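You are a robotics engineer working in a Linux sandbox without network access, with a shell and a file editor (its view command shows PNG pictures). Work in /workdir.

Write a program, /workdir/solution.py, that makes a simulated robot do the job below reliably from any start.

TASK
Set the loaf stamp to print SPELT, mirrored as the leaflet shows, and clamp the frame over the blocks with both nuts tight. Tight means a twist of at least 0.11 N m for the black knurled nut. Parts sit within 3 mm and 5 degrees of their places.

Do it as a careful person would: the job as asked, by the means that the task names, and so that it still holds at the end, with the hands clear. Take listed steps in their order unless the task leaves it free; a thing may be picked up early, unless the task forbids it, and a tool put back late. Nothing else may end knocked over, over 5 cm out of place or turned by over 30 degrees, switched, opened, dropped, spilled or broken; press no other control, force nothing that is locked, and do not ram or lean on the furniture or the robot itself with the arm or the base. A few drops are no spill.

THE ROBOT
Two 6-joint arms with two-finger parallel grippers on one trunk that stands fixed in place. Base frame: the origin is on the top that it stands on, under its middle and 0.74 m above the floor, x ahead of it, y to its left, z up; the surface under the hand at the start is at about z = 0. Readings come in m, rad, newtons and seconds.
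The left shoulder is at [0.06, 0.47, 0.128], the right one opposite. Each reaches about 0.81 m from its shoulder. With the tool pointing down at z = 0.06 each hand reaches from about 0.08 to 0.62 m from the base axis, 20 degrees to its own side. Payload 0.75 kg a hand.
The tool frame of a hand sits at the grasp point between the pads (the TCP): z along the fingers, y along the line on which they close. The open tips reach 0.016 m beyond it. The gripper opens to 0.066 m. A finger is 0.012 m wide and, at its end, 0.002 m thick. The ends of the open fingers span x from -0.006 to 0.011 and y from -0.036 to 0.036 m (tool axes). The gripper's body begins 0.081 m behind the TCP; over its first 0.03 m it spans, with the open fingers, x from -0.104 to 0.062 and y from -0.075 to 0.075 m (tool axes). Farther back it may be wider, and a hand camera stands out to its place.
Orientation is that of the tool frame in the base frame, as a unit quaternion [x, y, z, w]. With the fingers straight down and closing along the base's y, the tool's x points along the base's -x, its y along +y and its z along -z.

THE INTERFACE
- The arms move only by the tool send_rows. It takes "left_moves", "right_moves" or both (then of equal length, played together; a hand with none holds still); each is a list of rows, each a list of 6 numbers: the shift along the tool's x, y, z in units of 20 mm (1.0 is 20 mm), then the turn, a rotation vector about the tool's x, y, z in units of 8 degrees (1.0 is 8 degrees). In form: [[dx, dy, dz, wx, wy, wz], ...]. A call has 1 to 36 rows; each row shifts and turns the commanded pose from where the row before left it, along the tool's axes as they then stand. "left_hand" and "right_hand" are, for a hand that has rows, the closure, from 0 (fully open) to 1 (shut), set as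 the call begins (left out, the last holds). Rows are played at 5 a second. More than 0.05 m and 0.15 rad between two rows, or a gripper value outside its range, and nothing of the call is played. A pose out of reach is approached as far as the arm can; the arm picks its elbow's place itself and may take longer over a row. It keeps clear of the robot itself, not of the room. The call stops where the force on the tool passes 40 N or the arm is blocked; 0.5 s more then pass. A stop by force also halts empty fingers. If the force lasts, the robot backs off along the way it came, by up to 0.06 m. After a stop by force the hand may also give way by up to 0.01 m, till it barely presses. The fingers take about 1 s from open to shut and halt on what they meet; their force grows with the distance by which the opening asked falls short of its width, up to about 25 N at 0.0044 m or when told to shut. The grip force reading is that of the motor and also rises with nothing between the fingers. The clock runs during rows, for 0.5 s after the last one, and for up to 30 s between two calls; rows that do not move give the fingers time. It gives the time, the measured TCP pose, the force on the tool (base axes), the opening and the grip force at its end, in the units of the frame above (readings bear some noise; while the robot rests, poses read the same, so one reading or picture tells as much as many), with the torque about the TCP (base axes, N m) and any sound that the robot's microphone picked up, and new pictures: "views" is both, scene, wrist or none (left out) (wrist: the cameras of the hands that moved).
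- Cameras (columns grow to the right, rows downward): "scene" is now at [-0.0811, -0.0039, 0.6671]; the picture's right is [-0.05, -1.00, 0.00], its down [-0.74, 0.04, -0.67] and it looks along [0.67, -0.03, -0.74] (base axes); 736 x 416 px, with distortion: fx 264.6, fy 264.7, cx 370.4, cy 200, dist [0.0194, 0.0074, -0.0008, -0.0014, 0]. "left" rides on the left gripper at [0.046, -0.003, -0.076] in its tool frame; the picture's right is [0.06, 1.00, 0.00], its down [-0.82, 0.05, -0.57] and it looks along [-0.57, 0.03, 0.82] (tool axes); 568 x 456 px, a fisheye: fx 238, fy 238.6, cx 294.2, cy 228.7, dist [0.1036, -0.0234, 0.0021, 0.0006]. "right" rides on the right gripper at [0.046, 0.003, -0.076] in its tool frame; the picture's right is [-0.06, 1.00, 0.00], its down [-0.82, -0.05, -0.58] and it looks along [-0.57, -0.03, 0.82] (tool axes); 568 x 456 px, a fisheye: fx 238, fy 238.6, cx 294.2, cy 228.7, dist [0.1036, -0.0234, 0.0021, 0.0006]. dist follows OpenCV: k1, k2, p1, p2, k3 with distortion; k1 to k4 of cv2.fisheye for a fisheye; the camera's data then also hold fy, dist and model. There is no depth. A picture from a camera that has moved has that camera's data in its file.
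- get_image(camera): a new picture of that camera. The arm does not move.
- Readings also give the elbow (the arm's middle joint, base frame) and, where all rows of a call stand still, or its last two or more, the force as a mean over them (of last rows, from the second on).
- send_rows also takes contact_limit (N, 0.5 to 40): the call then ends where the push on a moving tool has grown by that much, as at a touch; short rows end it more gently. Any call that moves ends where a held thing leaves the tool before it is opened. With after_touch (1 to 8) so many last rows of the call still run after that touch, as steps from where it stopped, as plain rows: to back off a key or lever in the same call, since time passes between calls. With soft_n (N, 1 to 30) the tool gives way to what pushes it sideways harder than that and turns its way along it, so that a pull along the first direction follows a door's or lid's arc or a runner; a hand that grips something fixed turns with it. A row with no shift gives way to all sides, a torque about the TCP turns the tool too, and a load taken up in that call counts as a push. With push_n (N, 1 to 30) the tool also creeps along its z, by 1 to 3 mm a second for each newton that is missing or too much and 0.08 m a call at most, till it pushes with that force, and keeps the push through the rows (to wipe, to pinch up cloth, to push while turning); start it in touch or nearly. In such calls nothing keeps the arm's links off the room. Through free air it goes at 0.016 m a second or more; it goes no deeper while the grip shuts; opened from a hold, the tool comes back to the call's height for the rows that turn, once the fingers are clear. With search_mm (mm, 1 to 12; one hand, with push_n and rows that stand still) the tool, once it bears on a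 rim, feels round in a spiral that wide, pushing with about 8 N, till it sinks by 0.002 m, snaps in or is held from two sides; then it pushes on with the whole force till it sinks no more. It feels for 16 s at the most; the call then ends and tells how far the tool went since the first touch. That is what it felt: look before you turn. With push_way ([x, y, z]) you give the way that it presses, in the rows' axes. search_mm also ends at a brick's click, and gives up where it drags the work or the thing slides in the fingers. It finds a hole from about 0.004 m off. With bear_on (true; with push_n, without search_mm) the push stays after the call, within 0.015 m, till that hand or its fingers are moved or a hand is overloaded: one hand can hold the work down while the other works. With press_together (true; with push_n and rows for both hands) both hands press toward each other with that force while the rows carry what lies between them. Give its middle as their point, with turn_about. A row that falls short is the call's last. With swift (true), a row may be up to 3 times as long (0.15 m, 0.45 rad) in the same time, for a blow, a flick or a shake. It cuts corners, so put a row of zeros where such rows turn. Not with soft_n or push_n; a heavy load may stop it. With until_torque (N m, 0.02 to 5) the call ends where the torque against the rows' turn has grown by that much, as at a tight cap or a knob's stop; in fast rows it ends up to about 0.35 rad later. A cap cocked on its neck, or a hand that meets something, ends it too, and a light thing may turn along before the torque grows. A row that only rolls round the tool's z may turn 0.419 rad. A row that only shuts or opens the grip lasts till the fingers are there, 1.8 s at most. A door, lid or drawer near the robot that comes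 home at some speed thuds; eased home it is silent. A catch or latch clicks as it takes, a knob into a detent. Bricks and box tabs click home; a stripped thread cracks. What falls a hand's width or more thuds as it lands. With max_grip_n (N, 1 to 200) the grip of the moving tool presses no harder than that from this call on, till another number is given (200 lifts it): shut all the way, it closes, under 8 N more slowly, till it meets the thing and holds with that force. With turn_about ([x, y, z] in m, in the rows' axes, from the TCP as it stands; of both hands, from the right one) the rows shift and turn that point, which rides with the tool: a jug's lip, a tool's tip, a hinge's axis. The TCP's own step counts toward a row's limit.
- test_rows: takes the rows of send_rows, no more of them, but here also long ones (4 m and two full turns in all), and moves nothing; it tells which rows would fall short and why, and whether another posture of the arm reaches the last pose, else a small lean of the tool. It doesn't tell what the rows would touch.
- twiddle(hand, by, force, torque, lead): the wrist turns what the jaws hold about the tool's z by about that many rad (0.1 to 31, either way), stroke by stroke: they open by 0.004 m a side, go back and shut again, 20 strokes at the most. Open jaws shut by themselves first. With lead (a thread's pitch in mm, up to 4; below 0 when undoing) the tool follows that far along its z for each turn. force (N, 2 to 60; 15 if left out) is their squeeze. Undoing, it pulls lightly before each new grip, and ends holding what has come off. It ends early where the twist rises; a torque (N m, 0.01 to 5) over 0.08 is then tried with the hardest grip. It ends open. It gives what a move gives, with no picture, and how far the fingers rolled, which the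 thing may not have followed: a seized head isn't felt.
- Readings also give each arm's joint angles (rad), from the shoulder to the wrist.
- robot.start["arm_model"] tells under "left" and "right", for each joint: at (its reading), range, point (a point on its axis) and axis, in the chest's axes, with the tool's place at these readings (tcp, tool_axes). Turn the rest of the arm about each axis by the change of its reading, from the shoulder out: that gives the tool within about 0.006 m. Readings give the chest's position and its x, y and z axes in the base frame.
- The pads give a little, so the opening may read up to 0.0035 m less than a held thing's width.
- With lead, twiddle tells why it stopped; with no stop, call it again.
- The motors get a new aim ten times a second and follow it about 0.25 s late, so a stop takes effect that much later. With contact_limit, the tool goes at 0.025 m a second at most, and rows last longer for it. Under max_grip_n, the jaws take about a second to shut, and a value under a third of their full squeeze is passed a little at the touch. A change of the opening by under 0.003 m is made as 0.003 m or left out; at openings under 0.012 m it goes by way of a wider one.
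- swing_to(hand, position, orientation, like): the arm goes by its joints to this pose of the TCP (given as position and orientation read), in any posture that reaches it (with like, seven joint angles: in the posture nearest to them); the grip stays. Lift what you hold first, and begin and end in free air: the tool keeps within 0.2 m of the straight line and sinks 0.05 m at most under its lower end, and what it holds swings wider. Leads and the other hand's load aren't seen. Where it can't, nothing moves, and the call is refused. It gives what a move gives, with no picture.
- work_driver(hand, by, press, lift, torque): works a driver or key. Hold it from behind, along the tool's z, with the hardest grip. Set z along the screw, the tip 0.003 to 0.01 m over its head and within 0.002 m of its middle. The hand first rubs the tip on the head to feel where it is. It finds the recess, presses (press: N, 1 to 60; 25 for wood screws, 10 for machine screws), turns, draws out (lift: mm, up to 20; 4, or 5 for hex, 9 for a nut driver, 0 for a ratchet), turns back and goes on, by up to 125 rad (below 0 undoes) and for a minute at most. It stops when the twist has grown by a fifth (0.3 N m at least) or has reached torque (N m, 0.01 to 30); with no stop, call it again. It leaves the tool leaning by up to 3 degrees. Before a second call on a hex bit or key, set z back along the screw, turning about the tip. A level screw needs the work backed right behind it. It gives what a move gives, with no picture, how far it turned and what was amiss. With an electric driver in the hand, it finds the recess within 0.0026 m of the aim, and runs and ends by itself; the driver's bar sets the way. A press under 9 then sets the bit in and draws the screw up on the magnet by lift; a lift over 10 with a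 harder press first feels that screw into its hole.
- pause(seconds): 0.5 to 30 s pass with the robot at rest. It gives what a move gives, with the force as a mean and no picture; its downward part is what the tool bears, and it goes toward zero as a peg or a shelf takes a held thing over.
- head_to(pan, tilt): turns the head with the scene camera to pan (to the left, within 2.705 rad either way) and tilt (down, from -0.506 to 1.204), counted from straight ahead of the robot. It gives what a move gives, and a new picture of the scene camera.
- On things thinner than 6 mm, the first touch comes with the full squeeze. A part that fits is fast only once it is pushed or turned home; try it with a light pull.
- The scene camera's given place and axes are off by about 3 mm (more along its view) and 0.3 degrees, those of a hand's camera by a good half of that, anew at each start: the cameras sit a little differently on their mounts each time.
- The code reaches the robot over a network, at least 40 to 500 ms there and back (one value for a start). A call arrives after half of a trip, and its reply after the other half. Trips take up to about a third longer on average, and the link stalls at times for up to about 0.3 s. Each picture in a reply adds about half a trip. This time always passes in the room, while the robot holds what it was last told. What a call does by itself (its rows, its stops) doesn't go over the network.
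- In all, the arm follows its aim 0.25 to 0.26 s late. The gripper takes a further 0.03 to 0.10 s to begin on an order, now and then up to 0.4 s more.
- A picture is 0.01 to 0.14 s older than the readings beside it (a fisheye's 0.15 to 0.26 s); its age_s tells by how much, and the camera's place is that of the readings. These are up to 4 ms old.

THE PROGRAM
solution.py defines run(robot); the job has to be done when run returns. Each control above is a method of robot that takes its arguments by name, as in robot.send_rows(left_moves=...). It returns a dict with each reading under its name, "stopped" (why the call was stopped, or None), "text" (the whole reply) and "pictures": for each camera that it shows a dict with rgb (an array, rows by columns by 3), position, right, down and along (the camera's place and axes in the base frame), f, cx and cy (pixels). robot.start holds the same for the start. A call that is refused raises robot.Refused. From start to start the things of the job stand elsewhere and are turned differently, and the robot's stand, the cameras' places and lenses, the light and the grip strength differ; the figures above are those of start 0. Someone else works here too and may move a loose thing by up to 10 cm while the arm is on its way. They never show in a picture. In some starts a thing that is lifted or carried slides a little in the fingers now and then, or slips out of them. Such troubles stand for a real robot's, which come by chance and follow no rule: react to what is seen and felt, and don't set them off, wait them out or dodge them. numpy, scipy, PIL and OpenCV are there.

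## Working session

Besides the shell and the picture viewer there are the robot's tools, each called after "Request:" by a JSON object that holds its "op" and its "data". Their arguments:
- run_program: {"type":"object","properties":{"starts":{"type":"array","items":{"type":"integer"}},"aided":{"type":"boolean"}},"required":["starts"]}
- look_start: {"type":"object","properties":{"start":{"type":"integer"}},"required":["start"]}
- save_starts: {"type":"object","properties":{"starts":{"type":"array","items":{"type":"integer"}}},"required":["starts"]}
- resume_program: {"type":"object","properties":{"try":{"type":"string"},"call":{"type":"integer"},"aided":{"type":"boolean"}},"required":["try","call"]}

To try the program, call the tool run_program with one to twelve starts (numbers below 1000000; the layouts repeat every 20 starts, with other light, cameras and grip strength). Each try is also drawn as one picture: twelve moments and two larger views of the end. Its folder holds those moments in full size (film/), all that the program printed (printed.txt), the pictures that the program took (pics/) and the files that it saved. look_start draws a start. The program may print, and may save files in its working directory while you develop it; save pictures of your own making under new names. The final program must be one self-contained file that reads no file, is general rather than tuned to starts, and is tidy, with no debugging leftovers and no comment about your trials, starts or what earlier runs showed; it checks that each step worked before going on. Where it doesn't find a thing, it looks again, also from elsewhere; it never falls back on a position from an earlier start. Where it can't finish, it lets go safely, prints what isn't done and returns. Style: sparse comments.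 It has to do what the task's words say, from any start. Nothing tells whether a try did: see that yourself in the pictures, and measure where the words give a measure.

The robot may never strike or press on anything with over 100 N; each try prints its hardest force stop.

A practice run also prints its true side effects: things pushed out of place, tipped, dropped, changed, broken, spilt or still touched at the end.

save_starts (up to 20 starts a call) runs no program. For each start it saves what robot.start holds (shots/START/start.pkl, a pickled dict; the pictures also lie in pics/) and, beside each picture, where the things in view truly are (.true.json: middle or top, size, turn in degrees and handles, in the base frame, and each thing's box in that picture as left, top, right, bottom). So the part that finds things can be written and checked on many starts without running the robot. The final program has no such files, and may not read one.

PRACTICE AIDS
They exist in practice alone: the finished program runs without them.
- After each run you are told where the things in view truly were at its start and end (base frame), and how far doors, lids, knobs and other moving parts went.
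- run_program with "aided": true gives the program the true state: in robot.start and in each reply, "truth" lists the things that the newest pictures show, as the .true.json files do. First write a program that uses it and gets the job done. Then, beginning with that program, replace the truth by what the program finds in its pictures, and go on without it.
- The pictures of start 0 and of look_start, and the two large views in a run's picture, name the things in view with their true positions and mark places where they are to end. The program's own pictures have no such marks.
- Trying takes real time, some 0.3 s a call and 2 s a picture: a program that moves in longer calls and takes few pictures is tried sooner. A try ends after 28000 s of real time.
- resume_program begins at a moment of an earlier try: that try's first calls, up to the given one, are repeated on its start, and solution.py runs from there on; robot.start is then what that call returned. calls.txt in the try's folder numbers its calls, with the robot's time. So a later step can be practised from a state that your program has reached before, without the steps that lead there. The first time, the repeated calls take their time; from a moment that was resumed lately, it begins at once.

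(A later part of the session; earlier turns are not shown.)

```bash
cd /workdir && sed -n 1,420p src/f_job.py
```

```text
# ---------------------------------------------------------------- the job

CARRY_HEIGHT = 85 * MM
STROKE = 70 * DEG
THREAD_START = 5.5 * MM
NUT_OPENING = 32 * MM
TIGHT = 0.2  # N m beyond the wrist's friction

# Heights over a part's place: of the highest rim on which it may catch, and at which it comes to rest.
RIMS = {'block': (POCKET_DEPTH, 0), 'frame': (BLOCK_TOP + 2 * MM - POCKET_DEPTH, 0),
        'nut': (STUD_TOP - FRAME_TOP, THREAD_START)}
NUDGES = np.array([(0, 0), (0, 0), (1.2, 0), (-1.2, 0), (0, 1), (0, -1), (2.2, 0), (-2.2, 0), (0, 0)]) * MM


class Grip:
    """One way to hold a thing: the tool's pose in the thing's axes."""

    def __init__(self, width, height, turn, lean, past=0.0, along=0.0, cost=0.0):
        self.width, self.turn, self.lean = width * MM, turn, lean
        self.opening = min(self.width + 10 * MM, FULL_OPENING)
        self.points = hand_points(self.opening)
        self.tool = (shift(along * MM, 0, height * MM) @ spin(EZ, turn * DEG) @ spin(EY, -lean * DEG) @ DOWN
                     @ shift(*EZ * past * MM - TIP))
        self.cost = cost + abs(lean) / 10


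GRIPS = {
    'block': [Grip(24 if turn % 180 else 30, 23, turn, lean, past, cost=0.2 * (7 - past))
              for turn in (0, 180, 90, 270) for lean in (0, 10, 20, -15, 30, -30, 45, -45, 55, -55) for past in (7, 1)],
    'frame': [Grip(54, 1.7 + 5 * np.sin(abs(lean) * DEG), turn, lean, along=along, cost=abs(along) / 8)
              for turn in (0, 180) for lean in (0, 10, 15, 20, 25, 30, 35, -15) for along in (0, -12, 12, -30, 30)],
    'nut': [Grip(26, 2.5 + 4 * np.sin(abs(lean) * DEG), turn, lean)
            for turn in range(0, 360, 30) for lean in (0, 15, -15, 30)],
}


def raised(tool, height=CARRY_HEIGHT + 37 * MM):
    return shift(z=max(height - tool[2, 3], 0.02)) @ tool


def is_near(a, b, across, height, angle):
    """Whether two poses agree within these mm and degrees."""
    d = twist(inv(a) @ b)
    return norm(d[:2]) < across * MM and abs(d[2]) < height * MM and norm(d[3:]) < angle * DEG


class Job:
    def __init__(self, robot):
        self.robot = robot
        self.arms = [Arm(robot, 'left'), Arm(robot, 'right')]
        self.board = self.leaflet = self.stock = None
        self.loose, self.parked = [], set()
        self.last_seen = {}

    # ---- what stands where

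    def things(self, but=None):
        fitted = [part.at(self.stock.pose @ part.pose) for part in self.stock.parts.values()] if self.stock else []
        return [t for t in [self.board, self.leaflet, self.stock] + self.loose + fitted if t and t is not but]

    def occluders(self, thing):
        return [t for t in self.things() if t.kind not in ('board', 'leaflet')
                and (t.kind != thing.kind or t.kind in ('block', 'nut') and gap(t.pose, thing.pose) > 15 * MM)]

    def room(self, tool, points, but=None):
        """How much room the hand keeps from everything, beyond what it should."""
        world = apply(tool, points[:, :3])
        near = [t for t in self.things(but) if t.kind not in ('block', 'nut') or gap(t.pose, tool) < 0.2]
        return (np.min([world[:, 2]] + [t.distance(world) for t in near], 0) - points[:, 3]).min()

    # ---- getting about

    def travel(self, arm, goal, picture=False):
        """Takes the hand up, across and down to the goal, with the other arm out of the way."""
        for other in self.arms:
            if other is not arm:
                self.park(other)
        self.parked.discard(arm)
        return self.cross(arm, goal, picture)

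    def cross(self, arm, goal, picture=False):
        here, way = arm.tool(), []
        if gap(here, goal) > 0.012 or norm(rotvec(inv(here) @ goal)) > 0.2:
            for end in (here, goal):
                lifts = [shift(z=z) @ end for z in np.arange(CARRY_HEIGHT + 0.037 - end[2, 3], 0.008, -0.008)]
                way += [m for m in lifts if arm.joints_for(m) is not None][:1]
        return arm.move(*way, goal, picture=picture, opening=None if arm.held else FULL_OPENING)

    def park(self, arm):
        if arm not in self.parked:
            self.cross(arm, shift(0.25, 0.38 * arm.side, 0.19) @ DOWN)
            self.parked.add(arm)

    def look(self, arm, point, distance, yaw=0.0, lean=0.0):
        """A picture of the point from the hand's camera, leaning as far as is needed; None if out of reach."""
        away = unit((point - arm.points[1]) * [1, 1, 0])
        for more in np.arange(0, 45, 5) * DEG:
            tool = (shift(*point) @ spin(np.cross(away, EZ), more) @ spin(EZ, yaw) @ spin(EY, -lean) @ DOWN
                    @ shift(-0.035, 0, -distance))
            if arm.reaches(tool) and self.room(tool, hand_points(FULL_OPENING)) > 5 * MM and tool[2, 3] > 0.1:
                return self.travel(arm, tool, picture=True)
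        return None

    def arm_at(self, point):
        return self.arms[int(point[1] < 0)]

    # ---- finding things

    def scene(self, tilt=0.95, pan=0.0):
        for arm in self.arms:
            self.park(arm)
        picture = self.robot.head_to(pan=pan, tilt=tilt)['pictures']['scene']
        return View(picture, camera_pose(picture))

    def scenes(self):
        return (self.scene(tilt, pan) for pan, tilt in ((0, 0.95), (0.25, 0.85), (-0.25, 0.85)))

    def find_furniture(self):
        for view in self.scenes():
            board, contrast = spot_outline(view, 'board', (0.38, 0, BOARD_TOP), (0.15, 0.3),
                                           np.arange(-116, -63, 2) * DEG)
            if contrast > 0.2:
                self.board = fit(board, [view], spread(10, 0.01, 0.01, 2), (3, 2, 2))[0]
                middle = apply(self.board.pose, [0, 0.18, -BOARD_TOP])
                leaflet, contrast = spot_outline(view, 'leaflet', middle, (0.08, 0.45),
                                                 yaw_of(self.board.pose) + np.arange(-21, 22, 3) * DEG)
                if contrast > 0.3:
                    self.leaflet = leaflet.at(leaflet.pose @ spin(EX, -28 * DEG))
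                if self.find_stock(view):
                    self.find_frame(view)
                    return
        raise Trouble('the board and the stock are not in sight')

    def find_stock(self, view):
        stock, contrast = spot_outline(view, 'stock', apply(self.board.pose, EZ * STOCK_HEIGHT), (0.16, 0.3),
                                       np.arange(-180, 0, 3) * DEG)
        stock = fit(stock, [view], spread(10, 0.01, 0.01, 3), (4, 4, 2))[0]
        if self.stock and self.stock.parts:
            mark = stock.pose[:3, 0] @ self.stock.pose[:3, 0]
        else:
            mark = triangle_contrast(view, stock)
        if contrast < 0.1 or abs(mark) < 0.25:
            return False
        self.stock = (self.stock or stock).at(stock.pose @ spin(EZ, np.pi * (mark < 0)))
        return True

    def find_frame(self, view):
        frame, contrast = spot_outline(view, 'frame', self.board.pose[:3, 3], (0.22, 0.38),
                                       np.arange(0, 180, 3) * DEG, [t for t in (self.leaflet, self.stock) if t])
        dbg('frame', self, frame, contrast)  #dbg
        if contrast > 0.04 and 'frame' not in self.stock.parts:
            self.loose = [t for t in self.loose if t.kind != 'frame'] + [frame]

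    def see_stock(self, view, others=(), wobble=0.0):
        """Fits the stock in a hand's picture whose direction may be off by wobble; None if it isn't there."""
        others = self.occluders(self.stock) + list(others)
        turns = itertools.product((0, -wobble, wobble), repeat=2) if wobble else [(0, 0)]
        starts = [view.camera @ pose(turn=(a, b, 0)) @ inv(view.camera) @ self.stock.pose for a, b in turns]
        loose, reaches = (spread(20, 10, 5, 6), (16, 12, 8, 5, 3, 2, 2)) if wobble else (spread(4, 2, 0.7, 2), (6, 4, 3, 2, 2))
        stock, share, count = max(
            (fit(self.stock.at(start), [view], loose, reaches, others) for start in starts), key=lambda f: f[1])
        dbg('stock', self, view, stock, share, count)  #dbg
        return stock if share > 0.5 and count > 40 else None

    def follow_stock(self, view, others=()):
        """Brings the stock's pose up to date from a hand's picture; gives it as seen."""
        stock = self.see_stock(view, others) or self.see_stock(view, others, 4 * DEG)
        if not stock or tilt_of(stock.pose) > 3 * DEG:
            raise Trouble('the stock is not where it was')
        self.stock.pose = levelled(stock.pose, self.stock.pose[2, 3])
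        return stock.pose

    def calibrate(self, arm):
        """Learns the arm's errors from pictures of the stock taken in different postures."""
        row = self.stock.pose[:3, 0] * np.sign(self.stock.pose[1, 0]) * arm.side
        inward = np.arctan2(-row[1], -row[0])
        across = inward + arm.side * np.pi / 2
        for out, distance, yaw, lean in ((0.08, 0.12, across, 0), (0.08, 0.1, across, 30), (0.11, 0.11, inward, 30),
                                         (0.04, 0.07, inward, 0), (0.06, 0.08, across + arm.side * 1.3, 0),
                                         (0.12, 0.08, across, -10), (0.09, 0.09, (inward + across) / 2, 15)):
            if len(arm.sightings) == 5:
                return
            view = self.look(arm, self.stock.pose[:3, 3] + row * out, distance, yaw, lean * DEG)
            stock = view and self.see_stock(view, wobble=3.5 * DEG / (1 + len(arm.sightings)))
            if stock:
                arm.learn(view, stock.pose, self.stock.pose)
        if len(arm.sightings) < 3:
            raise Trouble('the %s hand cannot make out the stock' % arm.hand)

    def remember(self, thing, score):
        thing.score = score
        rivals = [t for t in self.loose if t.kind != 'frame' and gap(t.pose, thing.pose) < 18 * MM]
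        if all(t.score < score for t in rivals):
            self.loose = [t for t in self.loose if t not in rivals] + [thing]

    def notice(self, view):
        for score, thing in spot_blocks(view, BOARD_TOP) + spot_nuts(view, BOARD_TOP):
            if not within(apply(inv(self.stock.pose), thing.middle()), 0.15, 0.055):
                self.remember(thing, score)

    def survey(self, points, enough=lambda: False):
        """Looks down at these points for blocks and nuts."""
        for point in points:
            view = self.look(self.arm_at(point), point, 0.115, yaw_of(self.board.pose) + np.pi / 2, 10 * DEG)
            if view:
                self.notice(view)
            if enough():
                return

    def find(self, kind, glyph, near):
        """The loose thing of this kind that is handiest, looking for it where none is known."""
        def known():
            return [t for t in self.loose if t.kind == kind and t.glyph == glyph]

        if kind == 'frame':
            for view in itertools.takewhile(lambda _: not known(), self.scenes() if not known() else ()):
                self.find_frame(view)
        for along, ahead in (((-0.28, -0.09, 0.09, 0.28), (-0.08, 0.04, 0.15)),
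                             ((-0.4, -0.2, 0, 0.2, 0.4), (-0.14, -0.03, 0.09, 0.2))):
            if kind != 'frame' and not known():
                points = apply(self.board.pose, grid(along, ahead, 0.03).reshape(-1, 3))
                points = sorted(points, key=lambda p: norm(p - self.last_seen.get((kind, glyph), near)[:3, 3]))
                self.survey(points, known)
        if not known():
            raise Trouble('the %s is not in sight' % (glyph + ' block' if glyph else kind))
        return min(known(), key=lambda t: gap(t.pose, near) - (t.score > 0.85))

    def forget(self, thing):
        self.loose = [t for t in self.loose if t is not thing]
        self.last_seen[thing.kind, thing.glyph] = thing.pose

    # ---- taking and putting

    def effort(self, arm, grip, place, thing):
        """What it costs to hold the thing at this place with this grip; None if it can't be done."""
        tool = place @ grip.tool
        if tool[2, 2] > -0.45 or abs(tool[2, 1]) > 0.5:
            return None
        if not (arm.reaches(tool) and arm.reaches(raised(tool, CARRY_HEIGHT + 0.025))):
            return None
        room = self.room(tool, grip.points, thing)
        return None if room < -4 * MM else max(0, -room) / MM * 2.5

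    def free_spots(self, thing, near):
        radius = 0.14 if thing.kind == 'frame' else 0.045
        cells = apply(self.board.pose, grid(np.arange(-0.36, 0.37, 0.02), np.arange(-0.135, 0.14, 0.02)).reshape(-1, 3))
        room = np.min([t.distance(cells + EZ * 5 * MM) for t in self.things(thing) if t is not self.board], 0)
        cells = cells[room > radius]
        return cells[np.argsort(norm(cells[:, :2] - near))]

    def plan(self, thing, goals, fits):
        """The arm, grip and place for the next move: one of the goals, or a spot on the way there."""
        def options(places, allowed):
            every = [(self.effort(arm, grip, place, thing), arm, grip, place) for arm in self.arms
                     for grip in GRIPS[thing.kind] for place in places if allowed(arm, grip, place @ grip.tool)]
            return sorted([(e + grip.cost, arm, grip, place) for e, arm, grip, place in every if e is not None],
                          key=lambda o: o[0])

        takes, puts = options([thing.pose], lambda *_: True), options(goals, fits)
        direct = [(a + b - grip.cost + self.preference(grip, place), arm, grip, place) for a, arm, grip, _ in takes
                  for b, other, same, place in puts if other is arm and same is grip]
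        best = min(direct, key=lambda o: o[0], default=None)
        if not puts or not takes:
            raise Trouble('the %s cannot be reached' % thing.kind)
        if best and best[0] < takes[0][0] + puts[0][0] + 2.8:
            return best[1:] + (True,)
        _, last_arm, last_grip, goal = puts[0]
        for _, arm, grip, _ in takes[:40]:
            near = (0.25, 0) if arm is not last_arm else (0.25, 0.1 * arm.side + goal[1, 3] / 2)
            for spot in self.free_spots(thing, near)[:12:2]:
                for turn in np.array([0, 180, 90, -90, 45, -45, 135, -135]) * DEG:
                    place = pose(spot, EZ * (yaw_of(goal) + turn))
                    if self.effort(arm, grip, place, thing) == 0 and self.effort(last_arm, last_grip, place, thing) == 0:
                        return arm, grip, place, False
        if best:
            return best[1:] + (True,)
        raise Trouble('there is no way to bring the %s to its place' % thing.kind)

    def preference(self, grip, place):
        """A little is added where the camera would look away from the middle of the stock."""
        tool = place @ grip.tool
        return 0.3 * (tool[:2, 0] @ (self.stock.pose[:2, 3] - tool[:2, 3]) > 0)

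    def see(self, thing, view):
        """Fits a thing where it is believed to lie; None if it isn't there."""
        others = self.occluders(thing)
        if thing.kind == 'block':
            seen, share, _ = fit(thing, [view], spread(6, 3, 3, 8), (7, 4, 3, 2, 2), others)
            good = likeness(view, seen) > 0.75
        elif thing.kind == 'nut':
            seen, share, _ = fit(thing, [view], spread(8, 0.1, 0.01, 0.01), (10, 6, 4, 4), others)
            good = share > 0.5 and is_black(view, seen)
        else:
            seen, share, _ = fit(thing, [view], spread(10, 2, 0.3, 3), (20, 12, 8, 4, 2, 2), others)
            good = share > 0.6
        dbg('see', self, view, seen, share, good)  #dbg
        return seen if good else None

    def take(self, arm, thing, grip):
        """Looks at the thing from close above and grips it."""
        view = self.travel(arm, shift(z=0.055) @ thing.pose @ grip.tool, picture=True)
        seen = self.see(thing, view)
        if not seen or gap(seen.pose, thing.pose) > 0.01:
            self.forget(thing)
            self.notice(view)
            if seen:
                self.remember(seen, 0.9)
            raise Trouble('the %s is not where it was' % thing.kind)
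        thing.pose = levelled(seen.pose) if tilt_of(seen.pose) < 5 * DEG else seen.pose
        self.reach_down(arm, thing.pose @ grip.tool, grip.opening)
        arm.fingers(0)
        dbg('grip', self, arm, thing, thing.pose @ grip.tool)  #dbg
        if not -4 * MM < arm.width - grip.width < 2 * MM:
            self.let_go(arm, grip.opening)
            raise Trouble('the fingers missed the %s' % thing.kind)
        self.forget(thing)
        arm.held, arm.grip = thing.at(inv(arm.tool()) @ thing.pose), grip
        arm.held.pose[1, 3] -= arm.held.middle()[1]

    def reach_down(self, arm, tool, opening, within=1.2 * MM):
        arm.move(shift(z=0.024) @ tool, opening=opening)
        arm.settle(shift(z=0.024) @ tool, 2 * MM, 4 * MM)
        arm.move(tool, speed=0.012, free=False)
        if arm.miss(tool)[2] > 7 * MM:
            raise Trouble('something is under the fingers')
        arm.settle(tool, within, 1.2 * MM)

    def let_go(self, arm, opening, picture=False):
        arm.fingers(opening)
        arm.held = None
        return arm.move(shift(z=0.04) @ arm.tool(), speed=0.015, picture=picture)

    def check_hold(self, arm):
        if arm.held and arm.width < arm.grip.width - 8 * MM:
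            thing, arm.held = arm.held, None
            self.forget(thing.at(arm.tool() @ thing.pose))
            raise Trouble('the %s slipped from the fingers' % thing.kind)

    def put_down(self, arm, place):
        thing, tool = arm.held, place @ inv(arm.held.pose)
        self.travel(arm, shift(z=0.012) @ tool)
        self.check_hold(arm)
        arm.move(shift(z=-1.5 * MM) @ tool, speed=0.006, free=False)
        self.let_go(arm, arm.grip.opening)
        self.remember(thing.at(place), 0.9)

    def fetch(self, kind, glyph, goals, fits):
        """Gets the part into a hand that can put it at one of the goals; gives the arm and the goal."""
        for _ in range(4):
            places = [self.stock.pose @ goal for goal in goals]
            thing = self.find(kind, glyph, places[0])
            arm, grip, place, final = self.plan(thing, places, fits)
            dbg('plan', self, thing, arm, grip, place, final)  #dbg
            self.take(arm, thing, grip)
            if final:
                return arm, inv(self.stock.pose) @ place
            self.put_down(arm, place)
        raise Trouble('the %s could not be brought within reach' % kind)

    def see_held(self, arm, view):
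        """Measures how the thing lies in the fingers."""
        held = arm.held.at(view.tool @ arm.held.pose)
        blocks = [t for t in self.things() if t.kind == 'block']
        if held.kind != 'frame':
            view = View(view.picture, view.camera, view.tool)
        if held.kind == 'nut':
            seen, share, _ = fit(held, [view], spread(3, 0.2, 1, 0.01), (8, 5, 4, 4))
        else:
            seen, share, _ = fit(held, [view], np.multiply(spread(3, 3, 3, 1), [1, 0.25, 1, 0.33, 1, 1]),
                                 (8, 5, 3, 2, 2), blocks)
        dbg('held', self, view, held, seen, share)  #dbg
        if likeness(view, seen) < 0.6 if held.kind == 'block' else share < 0.35:
            raise Trouble('the %s in the hand is not made out' % held.kind)
        arm.held = seen.at(inv(view.tool) @ seen.pose)
        return seen

    def aim(self, arm, view, goal):
        """Measures the held thing and the stock in one picture; gives the tool's pose that joins them."""
        self.check_hold(arm)
        return self.follow_stock(view, [self.see_held(arm, view)]) @ goal @ inv(arm.held.pose)

    def lower(self, arm, goal):
        """Brings the held part over its place and down; where it catches, it is lifted and aimed afresh."""
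        rim, rest = RIMS[arm.held.kind]
        for nudge in NUDGES:
            tool = self.stock.pose @ goal @ inv(arm.held.pose)
            tool = self.aim(arm, self.travel(arm, shift(z=0.044) @ tool, picture=True), goal)
            arm.settle(shift(z=0.04) @ tool, 2 * MM, 6 * MM)
            view = arm.move(shift(z=rim + 4 * MM) @ tool, speed=0.01, picture=True)
            if arm.held.kind != 'nut':
                tool = self.aim(arm, view, goal)
            aimed = shift(*self.stock.pose[:2, :2] @ nudge) @ tool
            arm.settle(shift(z=rim + 3 * MM) @ aimed, 0.6 * MM)
            dbg('hover', self, arm, tool)  #dbg
            for height in sorted({max(rim - 14 * MM, rest - 2.5 * MM), rest - 2.5 * MM}, reverse=True):
                arm.move(shift(z=height) @ aimed, speed=0.004, free=False)
                dbg('hover', self, arm, tool)  #dbg
                if arm.miss(tool)[2] > (height + 4 * MM if height > rest else rest + 2 * MM):
                    break
            else:
                return
            arm.move(shift(z=rim + 5 * MM) @ aimed, speed=0.006, free=False)
        raise Trouble('the %s does not go into its place' % arm.held.kind)

    def release(self, arm, name, goal):
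        """Lets go of the part, and makes sure that it sits at its place."""
        part = self.stock.parts[name] = arm.held.at(goal)
        view, seen = self.let_go(arm, arm.grip.opening, picture=True), None
        for again in (True, False):
            stock = self.see_stock(view)
            seen = self.see(part.at((stock or self.stock).pose @ goal), view) or seen
            dbg('seated', self, name, seen, (stock or self.stock).pose @ goal)  #dbg
            if stock and seen and is_near(stock.pose @ goal, seen.pose, 2.5, 2.5, 4):
                return
            if again:
                view = self.travel(arm, arm.tool() @ shift(-0.03, 0, -0.015), picture=True)
        del self.stock.parts[name]
        if seen:
            self.remember(seen, 0.9)
```

```bash
cd /workdir && sed -n 420,900p src/f_job.py; cat harness.py dev_solution.py show.sh
```

```text
            self.remember(seen, 0.9)
        raise Trouble('the %s does not sit right' % part.kind)

    # ---- the steps

    def prepare(self):
        if not self.stock:
            self.find_furniture()
        for arm in self.arms:
            self.calibrate(arm)
            self.survey(apply(self.board.pose, grid([-0.28 * arm.side], (-0.07, 0.04, 0.15), 0.03)[:, 0]))
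        dbg('survey', self)  #dbg

    def set_block(self, k, glyph):
        goals = [shift(k * PITCH, 0, -POCKET_DEPTH) @ spin(EZ, turn) for turn in (0, np.pi)[:1 + (glyph == 'S')]]
        arm, goal = self.fetch('block', glyph, goals, lambda _, grip, __: grip.turn % 180 == 0 and 0 <= grip.lean <= 30)
        self.lower(arm, goal)
        self.release(arm, k, goal)

    def set_frame(self):
        arm, goal = self.fetch('frame', None, [spin(EZ, 0), spin(EZ, np.pi)], lambda *_: True)
        self.lower(arm, goal)
        self.release(arm, 'frame', goal)

    def suits_stud(self, arm, tool):
        """Upright, the fingers across the row and clear of the blocks, the wrist free to turn."""
        along = tool[:3, 0] @ self.stock.pose[:3, 0]
        q = arm.joints_for(tool) if abs(along) > 0.99 and tool[2, 2] < -0.99 else None
        return q is not None and abs(q[5]) < arm.limits[5, 1] - STROKE

    def set_nut(self, end):
        if ('nut', end) not in self.stock.parts:
            goals = [shift(end * STUD_X, 0, FRAME_TOP) @ spin(EZ, turn * DEG) for turn in range(0, 360, 30)]
            arm, goal = self.fetch('nut', None, goals, lambda arm, _, tool: self.suits_stud(arm, tool))
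            self.lower(arm, goal)
            arm.roll(STROKE / 2, 0.12)
            self.stock.parts['nut', end], arm.held = arm.held.at(goal), None
            arm.roll(-STROKE / 2, 0.3, wait=3, opening=NUT_OPENING)
        self.tighten(end, *self.straddle(end))

    def straddle(self, end):
        """Brings open fingers down on both sides of the nut on this stud."""
        def tool_at(stock, turn):
            return stock @ shift(end * STUD_X, 0, FRAME_TOP + 6 * MM) @ spin(EZ, turn) @ DOWN @ shift(z=-TIP[2])

        ways = [(arm, turn) for arm in self.arms for turn in (0, np.pi)
                if self.suits_stud(arm, tool_at(self.stock.pose, turn))
                and arm.reaches(shift(z=0.04) @ tool_at(self.stock.pose, turn))]
        if not ways:
            raise Trouble('the nut cannot be reached')
        arm, turn = min(ways, key=lambda way: way[0] in self.parked)
        view = self.travel(arm, shift(z=0.04) @ tool_at(self.stock.pose, turn), picture=True)
        tool = tool_at(self.follow_stock(view), turn)
        self.reach_down(arm, tool, NUT_OPENING + 4 * MM, 0.8 * MM)
        return arm, tool

    def tighten(self, end, arm, tool):
        """Runs the nut down in short strokes that keep the fingers off the blocks, then draws it tight."""
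        def turned():
            return yaw_of(inv(tool) @ arm.tool())

        readings = [0.05]
        for _ in range(50):
            if arm.command is None:
                arm.move(tool, speed=0.008, free=False, opening=NUT_OPENING)
            arm.roll(-STROKE / 2 - turned(), 0.4, wait=3, opening=NUT_OPENING)
            idle = np.median(readings)
            bearing = readings[-1] > idle + 0.07
            arm.roll(4 * DEG if bearing else STROKE, 0.14, wait=4, opening=0, until_torque=0.1)
            dbg('stroke', self, arm, tool)  #dbg
            if abs(arm.width - 2 * NUT_RADIUS) > 3 * MM:
                if arm.width < 10 * MM:
                    del self.stock.parts['nut', end]
                raise Trouble('the fingers missed the nut')
            felt = [idle, arm.torque()]
            while felt[-1] + felt[-2] > 2 * idle + 0.04 and turned() < STROKE / 2 - 2 * DEG and len(felt) < 20:
                arm.roll(3 * DEG, 0.03, rest=2)
                dbg('stroke', self, arm, tool)  #dbg
                felt.append(arm.torque())
                if np.mean(felt[-2:]) > idle + TIGHT:
                    self.let_go(arm, NUT_OPENING)
                    return
            readings.append(felt[-1])
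        raise Trouble('the nut does not get tight')

    # ---- the whole

    def recover(self, tries):
        """Frees the hands; after several failures the stock is looked for anew."""
        for arm in self.arms:
            try:
                self.check_hold(arm)
            except Trouble as trouble:
                print(trouble)
            if arm.held:
                self.set_aside(arm)
            elif arm.tool()[2, 3] < 0.1:
                self.let_go(arm, min(max(arm.width + 4 * MM, 32 * MM), FULL_OPENING))
        if tries % 3 == 2 and self.stock:
            self.find_stock(self.scene())

    def set_aside(self, arm):
        thing = arm.held.at(arm.tool() @ arm.held.pose)
        for spot in self.free_spots(thing, thing.pose[:2, 3]):
            place = pose(spot, EZ * yaw_of(thing.pose))
            if self.effort(arm, arm.grip, place, thing) == 0:
                return self.put_down(arm, place)
        raise Trouble('there is no room to put the %s down' % thing.kind)

    def attempt(self, step):
        for tries in range(8):
            try:
                if tries:
                    self.recover(tries)
                step()
                return True
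            except (Trouble, self.robot.Refused) as trouble:
                print(trouble)
        return False

    def work(self):
        steps = [('finding the parts', self.prepare)]
        steps += [('the %s block' % glyph, functools.partial(self.set_block, k, glyph)) for k, glyph in SETTING]
        steps += [('the frame', self.set_frame)]
        steps += [('the %s nut' % which, functools.partial(self.set_nut, end)) for which, end in (('first', 1), ('second', -1))]
        while steps and self.attempt(steps[0][1]):
            steps.pop(0)
            dbg('checkpoint', self, str(len(steps)))  #dbg
        self.attempt(lambda: [self.recover(0), *map(self.park, self.arms)])
        print('Not done: ' + ', '.join(name for name, _ in steps) if steps else 'The stamp is set and clamped.')


def run(robot):
    Job(robot).work()
import sys, pickle, time, traceback, os, copy
import numpy as np, cv2
import core as c
np.set_printoptions(precision=1,suppress=True,linewidth=200)
S=dict(n=0,truth={},moves=[],quiet=set())
class Rec:
    def __init__(s,robot):
        s._r=robot; s.start=robot.start; s.Refused=robot.Refused; s.log=[]; s._truth(robot.start)
    def _truth(s,r):
        if r.get('truth'):
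            for nm in {t['name'] for t in r['truth']}: S['truth'][nm]=[t for t in r['truth'] if t['name']==nm]
    def __getattr__(s,name):
        def call(**kw):
            S['n']+=1
            try: r=getattr(s._r,name)(**kw)
            except s.Refused as e:
                s.log.append((name,kw,('refused',str(e)))); raise
            s.log.append((name,kw,r)); s._truth(r); S['t']=r.get('t'); return r
        return call
class Replay:
    class Refused(Exception): pass
    def __init__(s,f): s.start,s.log=pickle.load(open(f,'rb')); s.i=0
    def __getattr__(s,name):
        def call(**kw):
            if s.i>=len(s.log): raise SystemExit('end of log')
            n,k,r=s.log[s.i]; s.i+=1
            if n!=name: raise SystemExit('diverged at %d: %s vs %s'%(s.i,n,name))
            if isinstance(r,tuple): raise s.Refused(r[1])
            return r
        return call
OUT=[]
def P(*a):
    line='[%d] '%S['n']+' '.join(str(x) for x in a); OUT.append(line)
def vs_truth(t,job=None):
    key={'block':'block','nut':'nut','frame':'frame','stock':'stock'}[t.kind]
    T=[x for nm,l in S['truth'].items() if key in nm for x in l]
    if not T: return ''
    m=c.apply(t.pose,c.EZ*{'block':.0187,'nut':.0065,'frame':.004,'stock':.026-c.STOCK_HEIGHT}[t.kind])
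    x=min(T,key=lambda x:np.linalg.norm(x['centre']-m))
    return '%s d%s yaw %.1f tilt %.1f/%s'%(x['name'][:10],(m-x['centre'])*1e3,(c.yaw_of(t.pose)/c.DEG-x['yaw']+90)%180-90,c.tilt_of(t.pose)/c.DEG,x['tilt'])
def tw(m): t=c.twist(m); return '%s%s'%(t[:3]*1e3,t[3:]/c.DEG)
def overlay(view,things,name):
    k=2; im=cv2.resize((255*(view.picture['rgb']/255.)**.7).astype(np.uint8),None,fx=k,fy=k,interpolation=cv2.INTER_CUBIC)[...,::-1].copy()
    for t,oth in things:
        f=view.find_edges(t,2,oth)
        if not len(f): continue
        uv=view.project(c.apply(t.pose,f[:,:3])); e=((f[:,3:5]-uv)*f[:,5:7]).sum(1)
        for p,ee,w in zip((uv+.5)*k-.5,e,f[:,8]): cv2.circle(im,(int(p[0]*16),int(p[1]*16)),20,(0,255,0) if abs(ee)<.9 and w>.3 else (0,0,255),-1,cv2.LINE_AA,4)
    os.makedirs('ov',exist_ok=True); cv2.imwrite('ov/%03d_%s.jpg'%(S['n'],name),cv2.rotate(im,cv2.ROTATE_180))
def oth(job,t): return job.occluders(t)
def dbg(what,*a):
    if what=='move':
        arm,q,way,free=a; S['moves'].append((S['n'],arm.hand,q,arm.q,way,free,arm.bias.copy(),arm.drag.copy(),(arm.tool()[:3,3]-arm.tool(q)[:3,3])*1e3,arm.held.kind if arm.held else None))
    elif what=='learn':
        arm,m=a; P('learn',arm.hand,arm.errors*1e3,'max misfit %.1f'%abs(m).max())
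    elif what=='stock':
        job,view,st,share,n=a; P('  stock %.2f %d'%(share,n),tw(c.inv(job.stock.pose)@st.pose),vs_truth(st))
        if S.get('ov') or share<.6: overlay(view,[(st,oth(job,st))],'stock')
    elif what=='frame': P('frame %.2f'%a[2],vs_truth(a[1]))
    elif what=='see':
        job,view,t,share,good=a; P('  see',t.kind,t.glyph,'%.2f'%share,'like %.2f'%c.likeness(view,t) if t.glyph else '',good,vs_truth(t))
        if S.get('ov') or not good: overlay(view,[(t,oth(job,t))],'see')
    elif what=='grip':
        job,arm,t,tool=a; P('  grip w %.1f'%(arm.width*1e3),'miss',arm.miss(tool)*1e3)
    elif what=='plan':
        job,t,arm,g,place,final=a; P('PLAN',t.kind,t.glyph,'at',(t.pose[:3,3]*1e3).round(),arm.hand,'turn',g.turn,'lean',g.lean,'cost %.1f'%g.cost,'to',(place[:3,3]*1e3).round(),'final' if final else 'RELAY')
    elif what=='held':
        job,view,h,t,share=a; P('  held %.2f'%share,'like %.2f'%c.likeness(view,t) if t.glyph else '',tw(c.inv(h.pose)@t.pose),vs_truth(t))
        if S.get('ov') or share<.6: overlay(view,[(t,oth(job,t))],'held')
    elif what=='hover':
        job,arm,tool=a; P('  hover',tw(c.inv(tool@arm.held.pose)@arm.tool()@arm.held.pose),'F',arm.reply[arm.hand+'_contact_force'])
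    elif what=='seated':
        job,k,seen,place=a; P('  SEATED',k,tw(c.inv(place)@seen.pose) if seen else None)
    elif what=='stroke':
        job,arm,tool=a; r=arm.reply; P('  stroke',tw(c.inv(tool)@arm.tool()),'w %.1f'%(arm.width*1e3),'T',arm.torque(),(r['stopped'] or '')[:90])
    elif what=='survey':
        for t in a[0].loose: P('found',t.kind,t.glyph,'%.2f'%getattr(t,'score',0),vs_truth(t))
    elif what=='checkpoint':
        job,name=a; r=job.robot; job.robot=None
        for x in job.arms: x.robot=None
        os.makedirs('ck',exist_ok=True); pickle.dump(job,open('ck/%s.pkl'%name,'wb')); job.robot=r
        for x in job.arms: x.robot=r
        P('checkpoint',name); S.setdefault('marks',[]).append((name,S['n']))
    else: P(what,*a)
c.dbg=dbg
c.print=lambda *a:(P('PRINT',*a),print(*a))
def restore(f,robot):
    job=pickle.load(open(f,'rb')); job.robot=robot
    for x in job.arms: x.robot=robot; x.note(robot.start)
    return job
def drive(robot,fn=None,ov=False):
    rec=Rec(robot); t0=time.process_time(); S['ov']=ov
    try: (fn or c.run)(rec)
    except Exception: P(traceback.format_exc()); print(traceback.format_exc()[-400:])
    finally:
        open('log.txt','w').write('\n'.join(OUT)+'\n'); pickle.dump(S['moves'],open('moves.pkl','wb'))
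        if not isinstance(robot,Replay): pickle.dump((robot.start,rec.log),open('rec.pkl','wb'))
        print('calls',S['n'],'t',S.get('t'),'cpu %.0f'%(time.process_time()-t0),' '.join('%s:%d'%m for m in S.get('marks',[])))
if __name__=='__main__':
    r=Replay(os.path.abspath(sys.argv[1])+'/rec.pkl'); os.makedirs('/workdir/replay',exist_ok=True); os.chdir('/workdir/replay'); drive(r,ov=len(sys.argv)>2)
import sys
sys.path.insert(0,'/workdir')
import harness
def run(robot):
    harness.drive(robot,ov=True)
#!/bin/sh
# show.sh run from to
awk -F'[][]' -v a=$2 -v b=$3 '$2>=a && $2<=b' /workdir/runs/$1*/log.txt | cut -c1-${4:-170}
```

```bash
cd /workdir && ls runs | tail -8; ./show.sh 021_start1 140 260 | head -70; echo; ./show.sh 021_start2 131 300 | head -150
```

```text
015_start3
016_start3
017_start3
018_start3
019_start3
020_start3
021_start1
021_start2
[142]   hover [ 0.6 -0.6 12.5][-0.  -0.2 -0. ] F [6.0, -6.9, 1.6]
[143]   hover [ 0.2 -0.1 -0.2][ 0.3 -0.2 -0.1] F [3.2, -2.2, 3.5]
[145]   stock 0.97 426 [0.4 0.2 0.2][-0.1 -0.3  0. ] walnut sta d[ 8.  -3.4  0.2] yaw 0.2 tilt 0.3/0
[145]   see block T 0.92 like 0.95 True letter-t b d[ 7.4 -2.9  0.9] yaw -0.2 tilt 0.6/0
[145]   SEATED -2 [-0.5 -0.6  0.3][-0.4  0.1 -0.4]
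[145] checkpoint 3
[145] PLAN frame None at [488.  70.  12.] left turn 180 lean 10 cost 1.0 to [373.  67.  44.] final
[146]   see frame None 0.90  True keeper fra d[ 9.1 -1.6 -0.2] yaw 0.2 tilt 0.2/0
[149]   grip w 53.5 miss [-0.1 -0.4 -0.3]
[150] PRINT the left arm stopped: stopped in row 16 (left hand): the held thing left the tool; the commanded pose is now the measured one
[150] PRINT the frame slipped from the fingers
[153] frame 0.04 keeper fra d[-239.9  361.8  -39. ] yaw -29.0 tilt 0.0/19
[154] frame 0.04 keeper fra d[-257.9  309.8  -39. ] yaw 10.0 tilt 0.0/19
[155] frame 0.04 keeper fra d[-259.9  313.8  -39. ] yaw 7.0 tilt 0.0/19
[155] PLAN frame None at [168. 368.  12.] left turn 0 lean 0 cost 0.0 to [373.  67.  44.] final
[157] PRINT the left arm stopped: out of reach
[163] PLAN frame None at [168. 368.  12.] left turn 0 lean 0 cost 0.0 to [374.  66.  44.] final
[165] PRINT the left arm stopped: out of reach
[168] PLAN frame None at [168. 368.  12.] left turn 0 lean 0 cost 0.0 to [374.  66.  44.] final
[169] PRINT the left arm stopped: out of reach
[172] PLAN frame None at [168. 368.  12.] left turn 0 lean 0 cost 0.0 to [374.  66.  44.] final
[173] PRINT the left arm stopped: out of reach
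[179] PLAN frame None at [168. 368.  12.] left turn 0 lean 0 cost 0.0 to [374.  65.  44.] final
[181] PRINT the left arm stopped: out of reach
[184] PLAN frame None at [168. 368.  12.] left turn 0 lean 0 cost 0.0 to [374.  65.  44.] final
[185] PRINT the left arm stopped: out of reach
[188] PLAN frame None at [168. 368.  12.] left turn 0 lean 0 cost 0.0 to [374.  65.  44.] final
[189] PRINT the left arm stopped: out of reach
[194] PRINT Not done: the frame, the first nut, the second nut

[131]   stock 0.94 579 [-0.3 -0.1 -0.1][-0.4 -0.  -0. ] walnut sta d[14.8  5.7 -0.1] yaw -0.0 tilt 0.4/0
[131]   see frame None 0.99  True keeper fra d[14.4  6.6  0. ] yaw 0.1 tilt 0.4/0
[131]   SEATED frame [0.1 0.5 0.1][0.  0.1 0.1]
[131] checkpoint 2
[131] PLAN nut None at [454. -72.  12.] right turn 0 lean 0 cost 0.0 to [380. -42.  52.] final
[133]   see nut None 0.97  True black knur d[14.7  7.  -0.5] yaw -12.0 tilt 0.0/0
[136]   grip w 25.3 miss [-0.8 -0.2  0.3]
[137]   held 0.80  [ 0.7 -0.   0. ][-0.1  0.   0. ] black knur d[13.8  6.9 -0.9] yaw -12.2 tilt 0.1/1
[137]   stock 0.90 375 [-1.4 -0.4  0.2][-0.2  0.1  0. ] walnut sta d[14.6  6.8  0.2] yaw -0.0 tilt 0.2/0
[138]   hover [ 0.4  0.  16.6][ 0.2 -0.1 -0.1] F [-4.6, -6.0, -3.1]
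[139]   hover [1.1 0.3 5.1][-0.1 -0.2  0.2] F [3.8, 6.7, 4.2]
[142]   stock 0.94 569 [ 0.1 -0.1  0.1][-0.3  0.2 -0.1] walnut sta d[14.5  6.7  0.1] yaw -0.1 tilt 0.4/0
[147]   stroke [-0.1 -0.1 -0.4][ 0.  -0.1 34.6] w 25.8 T 0.04 
[149]   stroke [-0.4 -0.1  0.1][ 0.  -0.2 35. ] w 25.7 T 0.04 
[151]   stroke [-0.5 -0.1  0. ][-0.  -0.2 34.9] w 25.1 T 0.07 
[153]   stroke [-0.4 -0.  -0.1][-0.  -0.2 35. ] w 25.7 T -0.01 
[155]   stroke [-0.2  0.3  0.3][-0.  -0.1 35.1] w 25.7 T 0.08 
[157]   stroke [ 0.   0.7 -0.6][ 0.1  0.  35.3] w 25.1 T 0.02 
[159]   stroke [-0.8  0.5 -0.4][-0.  -0.2 34.9] w 25.7 T 0.01 
[161]   stroke [-0.9  0.5 -0.7][ 0.  -0.2 34.9] w 25.7 T 0.06 
[163]   stroke [-0.4  0.8 -0.2][-0.  -0.1 35. ] w 25.1 T 0.03 
[165]   stroke [-0.5  0.8 -0.5][ 0.  0. 35.] w 25.7 T 0.03 
[167]   stroke [-0.3  0.9 -0.1][-0.1  0.  35.2] w 25.7 T 0.01 
[169]   stroke [-0.   0.7 -0.1][-0.1  0.1 35. ] w 25.1 T 0.03 
[171]   stroke [-0.2  1.   0.7][ 0.   0.1 35.2] w 25.7 T 0.06 
[173]   stroke [-0.2  0.9  1.3][-0.   0.1 34.9] w 25.8 T 0.06 
[175]   stroke [0.2 0.6 1. ][-0.1  0.1 35.1] w 25.1 T 0.04 
[177]   stroke [-0.   0.5  0.1][-0.   0.  35.1] w 25.6 T 0.06 
[179]   stroke [-0.6  0.2 -0.4][-0.  -0.1 34.8] w 25.8 T 0.05 
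[181]   stroke [-0.7  0.5 -0.5][-0.  -0.1 35.1] w 25.1 T 0.02 
[183]   stroke [-0.1  0.2 -0.2][ 0.  -0.1 35. ] w 25.7 T 0.08 
[185]   stroke [-0.3  0.2 -0.7][-0.  -0.1 35. ] w 25.7 T 0.02 
[187]   stroke [-0.4  0.3 -0.7][-0.  -0.1 35. ] w 25.1 T 0.04 
[189]   stroke [-0.3  1.   0.4][ 0.  -0.  35.1] w 25.7 T 0.03 
[191]   stroke [-0.3  0.8  0.2][-0.  -0.  34.9] w 25.7 T 0.04 
[193]   stroke [-0.8 -0.  -0.5][-0.  -0.3 34.9] w 25.1 T 0.02 
[195]   stroke [ 0.   0.6 -0.9][-0.   0.  35.1] w 25.7 T 0.06 
[197]   stroke [-0.4  0.3 -0.6][-0.  -0.1 35.1] w 25.8 T 0.05 
[199]   stroke [-0.4  0.4 -0.1][-0.  -0.1 35. ] w 25.1 T 0.03 
[201]   stroke [-0.1  0.7 -0.1][ 0.   0.  34.9] w 25.7 T 0.04 
[203]   stroke [-0.2  0.2 -0.1][-0.  -0.1 35.1] w 25.7 T 0.07 
[205]   stroke [-0.9  0.3 -0.8][-0.1 -0.3 35.1] w 25.1 T 0.01 
[207]   stroke [-0.1  0.2 -0.8][ 0.1 -0.  -3.2] w 25.6 T -0.14 stopped in row 9 (right hand): the torque grew by the amount asked; the commanded pose is 
[211]   stroke [-0.6  0.2 -0.8][ -0.    0.1 -31.9] w 25.7 T -0.15 stopped in row 7 (right hand): the torque grew by the amount asked; the commanded pose is 
[215]   stroke [ 0.3 -0.6 -2. ][  0.   -0.  -32.4] w 25.7 T -0.2 stopped in row 6 (right hand): the torque grew by the amount asked; the commanded pose is 
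[219]   stroke [ 0.4 -0.2 -0.4][ -0.1   0.1 -32.4] w 25.8 T -0.21 stopped in row 6 (right hand): the torque grew by the amount asked; the commanded pose is 
[223]   stroke [ 0.2 -0.3 -2. ][  0.1   0.2 -32.3] w 25.6 T -0.21 stopped in row 6 (right hand): the torque grew by the amount asked; the commanded pose is 
[227]   stroke [-0.3  0.5  0.3][ -0.2   0.2 -32.5] w 25.7 T -0.23 stopped in row 6 (right hand): the torque grew by the amount asked; the commanded pose is 
[231]   stroke [ 1.3 -1.4 -1.7][  0.2   0.3 -32.3] w 25.2 T -0.34 stopped in row 6 (right hand): the torque grew by the amount asked; the commanded pose is 
[235]   stroke [-0.7  0.1 -0.3][ -0.    0.2 -33. ] w 25.1 T -0.33 stopped in row 6 (right hand): the torque grew by the amount asked; the commanded pose is 
[239]   stroke [ 0.2 -0.7 -1.5][  0.    0.1 -33.3] w 25.0 T -0.35 stopped in row 6 (right hand): the torque grew by the amount asked; the commanded pose is 
[243]   stroke [-0.7 -0.1 -2.2][  0.1  -0.  -32.7] w 25.1 T -0.37 stopped in row 6 (right hand): the torque grew by the amount asked; the commanded pose is 
[247]   stroke [-0.5 -0.1 -2.4][  0.1   0.  -32.7] w 25.0 T -0.38 stopped in row 6 (right hand): the torque grew by the amount asked; the commanded pose is 
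[251]   stroke [ 0.3 -0.7  1.1][ -0.2   0.2 -33.2] w 25.1 T -0.37 stopped in row 6 (right hand): the torque grew by the amount asked; the commanded pose is 
[255]   stroke [-0.7 -0.5 -3.6][  0.2  -0.2 -33. ] w 25.0 T -0.34 stopped in row 6 (right hand): the torque grew by the amount asked; the commanded pose is 
[259]   stroke [-0.6 -0.2 -0.6][  0.1   0.1 -32.8] w 25.1 T -0.35 stopped in row 6 (right hand): the torque grew by the amount asked; the commanded pose is 
[263]   stroke [ 0.1 -0.8 -1.3][  0.   -0.  -33.2] w 25.0 T -0.37 stopped in row 6 (right hand): the torque grew by the amount asked; the commanded pose is 
[267]   stroke [-0.2 -0.4 -1.8][  0.1   0.  -33.1] w 25.0 T -0.35 stopped in row 6 (right hand): the torque grew by the amount asked; the commanded pose is 
[271]   stroke [-0.5 -0.5 -1.2][  0.1  -0.1 -32.5] w 25.1 T -0.32 stopped in row 6 (right hand): the torque grew by the amount asked; the commanded pose is 
[275]   stroke [-0.5  0.2 -1.6][  0.    0.1 -33. ] w 25.0 T -0.36 stopped in row 6 (right hand): the torque grew by the amount asked; the commanded pose is 
[279]   stroke [ 0.4 -0.4 -1.5][  0.    0.1 -33. ] w 25.1 T -0.35 stopped in row 6 (right hand): the torque grew by the amount asked; the commanded pose is 
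[283]   stroke [ 0.  -0.1 -0.1][ -0.1   0.3 -33. ] w 25.1 T -0.34 stopped in row 6 (right hand): the torque grew by the amount asked; the commanded pose is 
[283] PRINT the nut does not get tight
[287]   stock 0.96 418 [ 0.2  0.1 -0.4][ 0.2  0.2 -0.1] walnut sta d[14.7  6.5 -0.4] yaw -0.1 tilt 0.3/0
[293]   stroke [ 0.2 -0.7 -1.2][  0.1   0.  -32.5] w 25.1 T -0.4 stopped in row 6 (right hand): the torque grew by the amount asked; the commanded pose is 
[297]   stroke [0.1 0.  0.6][ -0.1   0.2 -32.7] w 25.1 T -0.38 stopped in row 6 (right hand): the torque grew by the amount asked; the commanded pose is 
```

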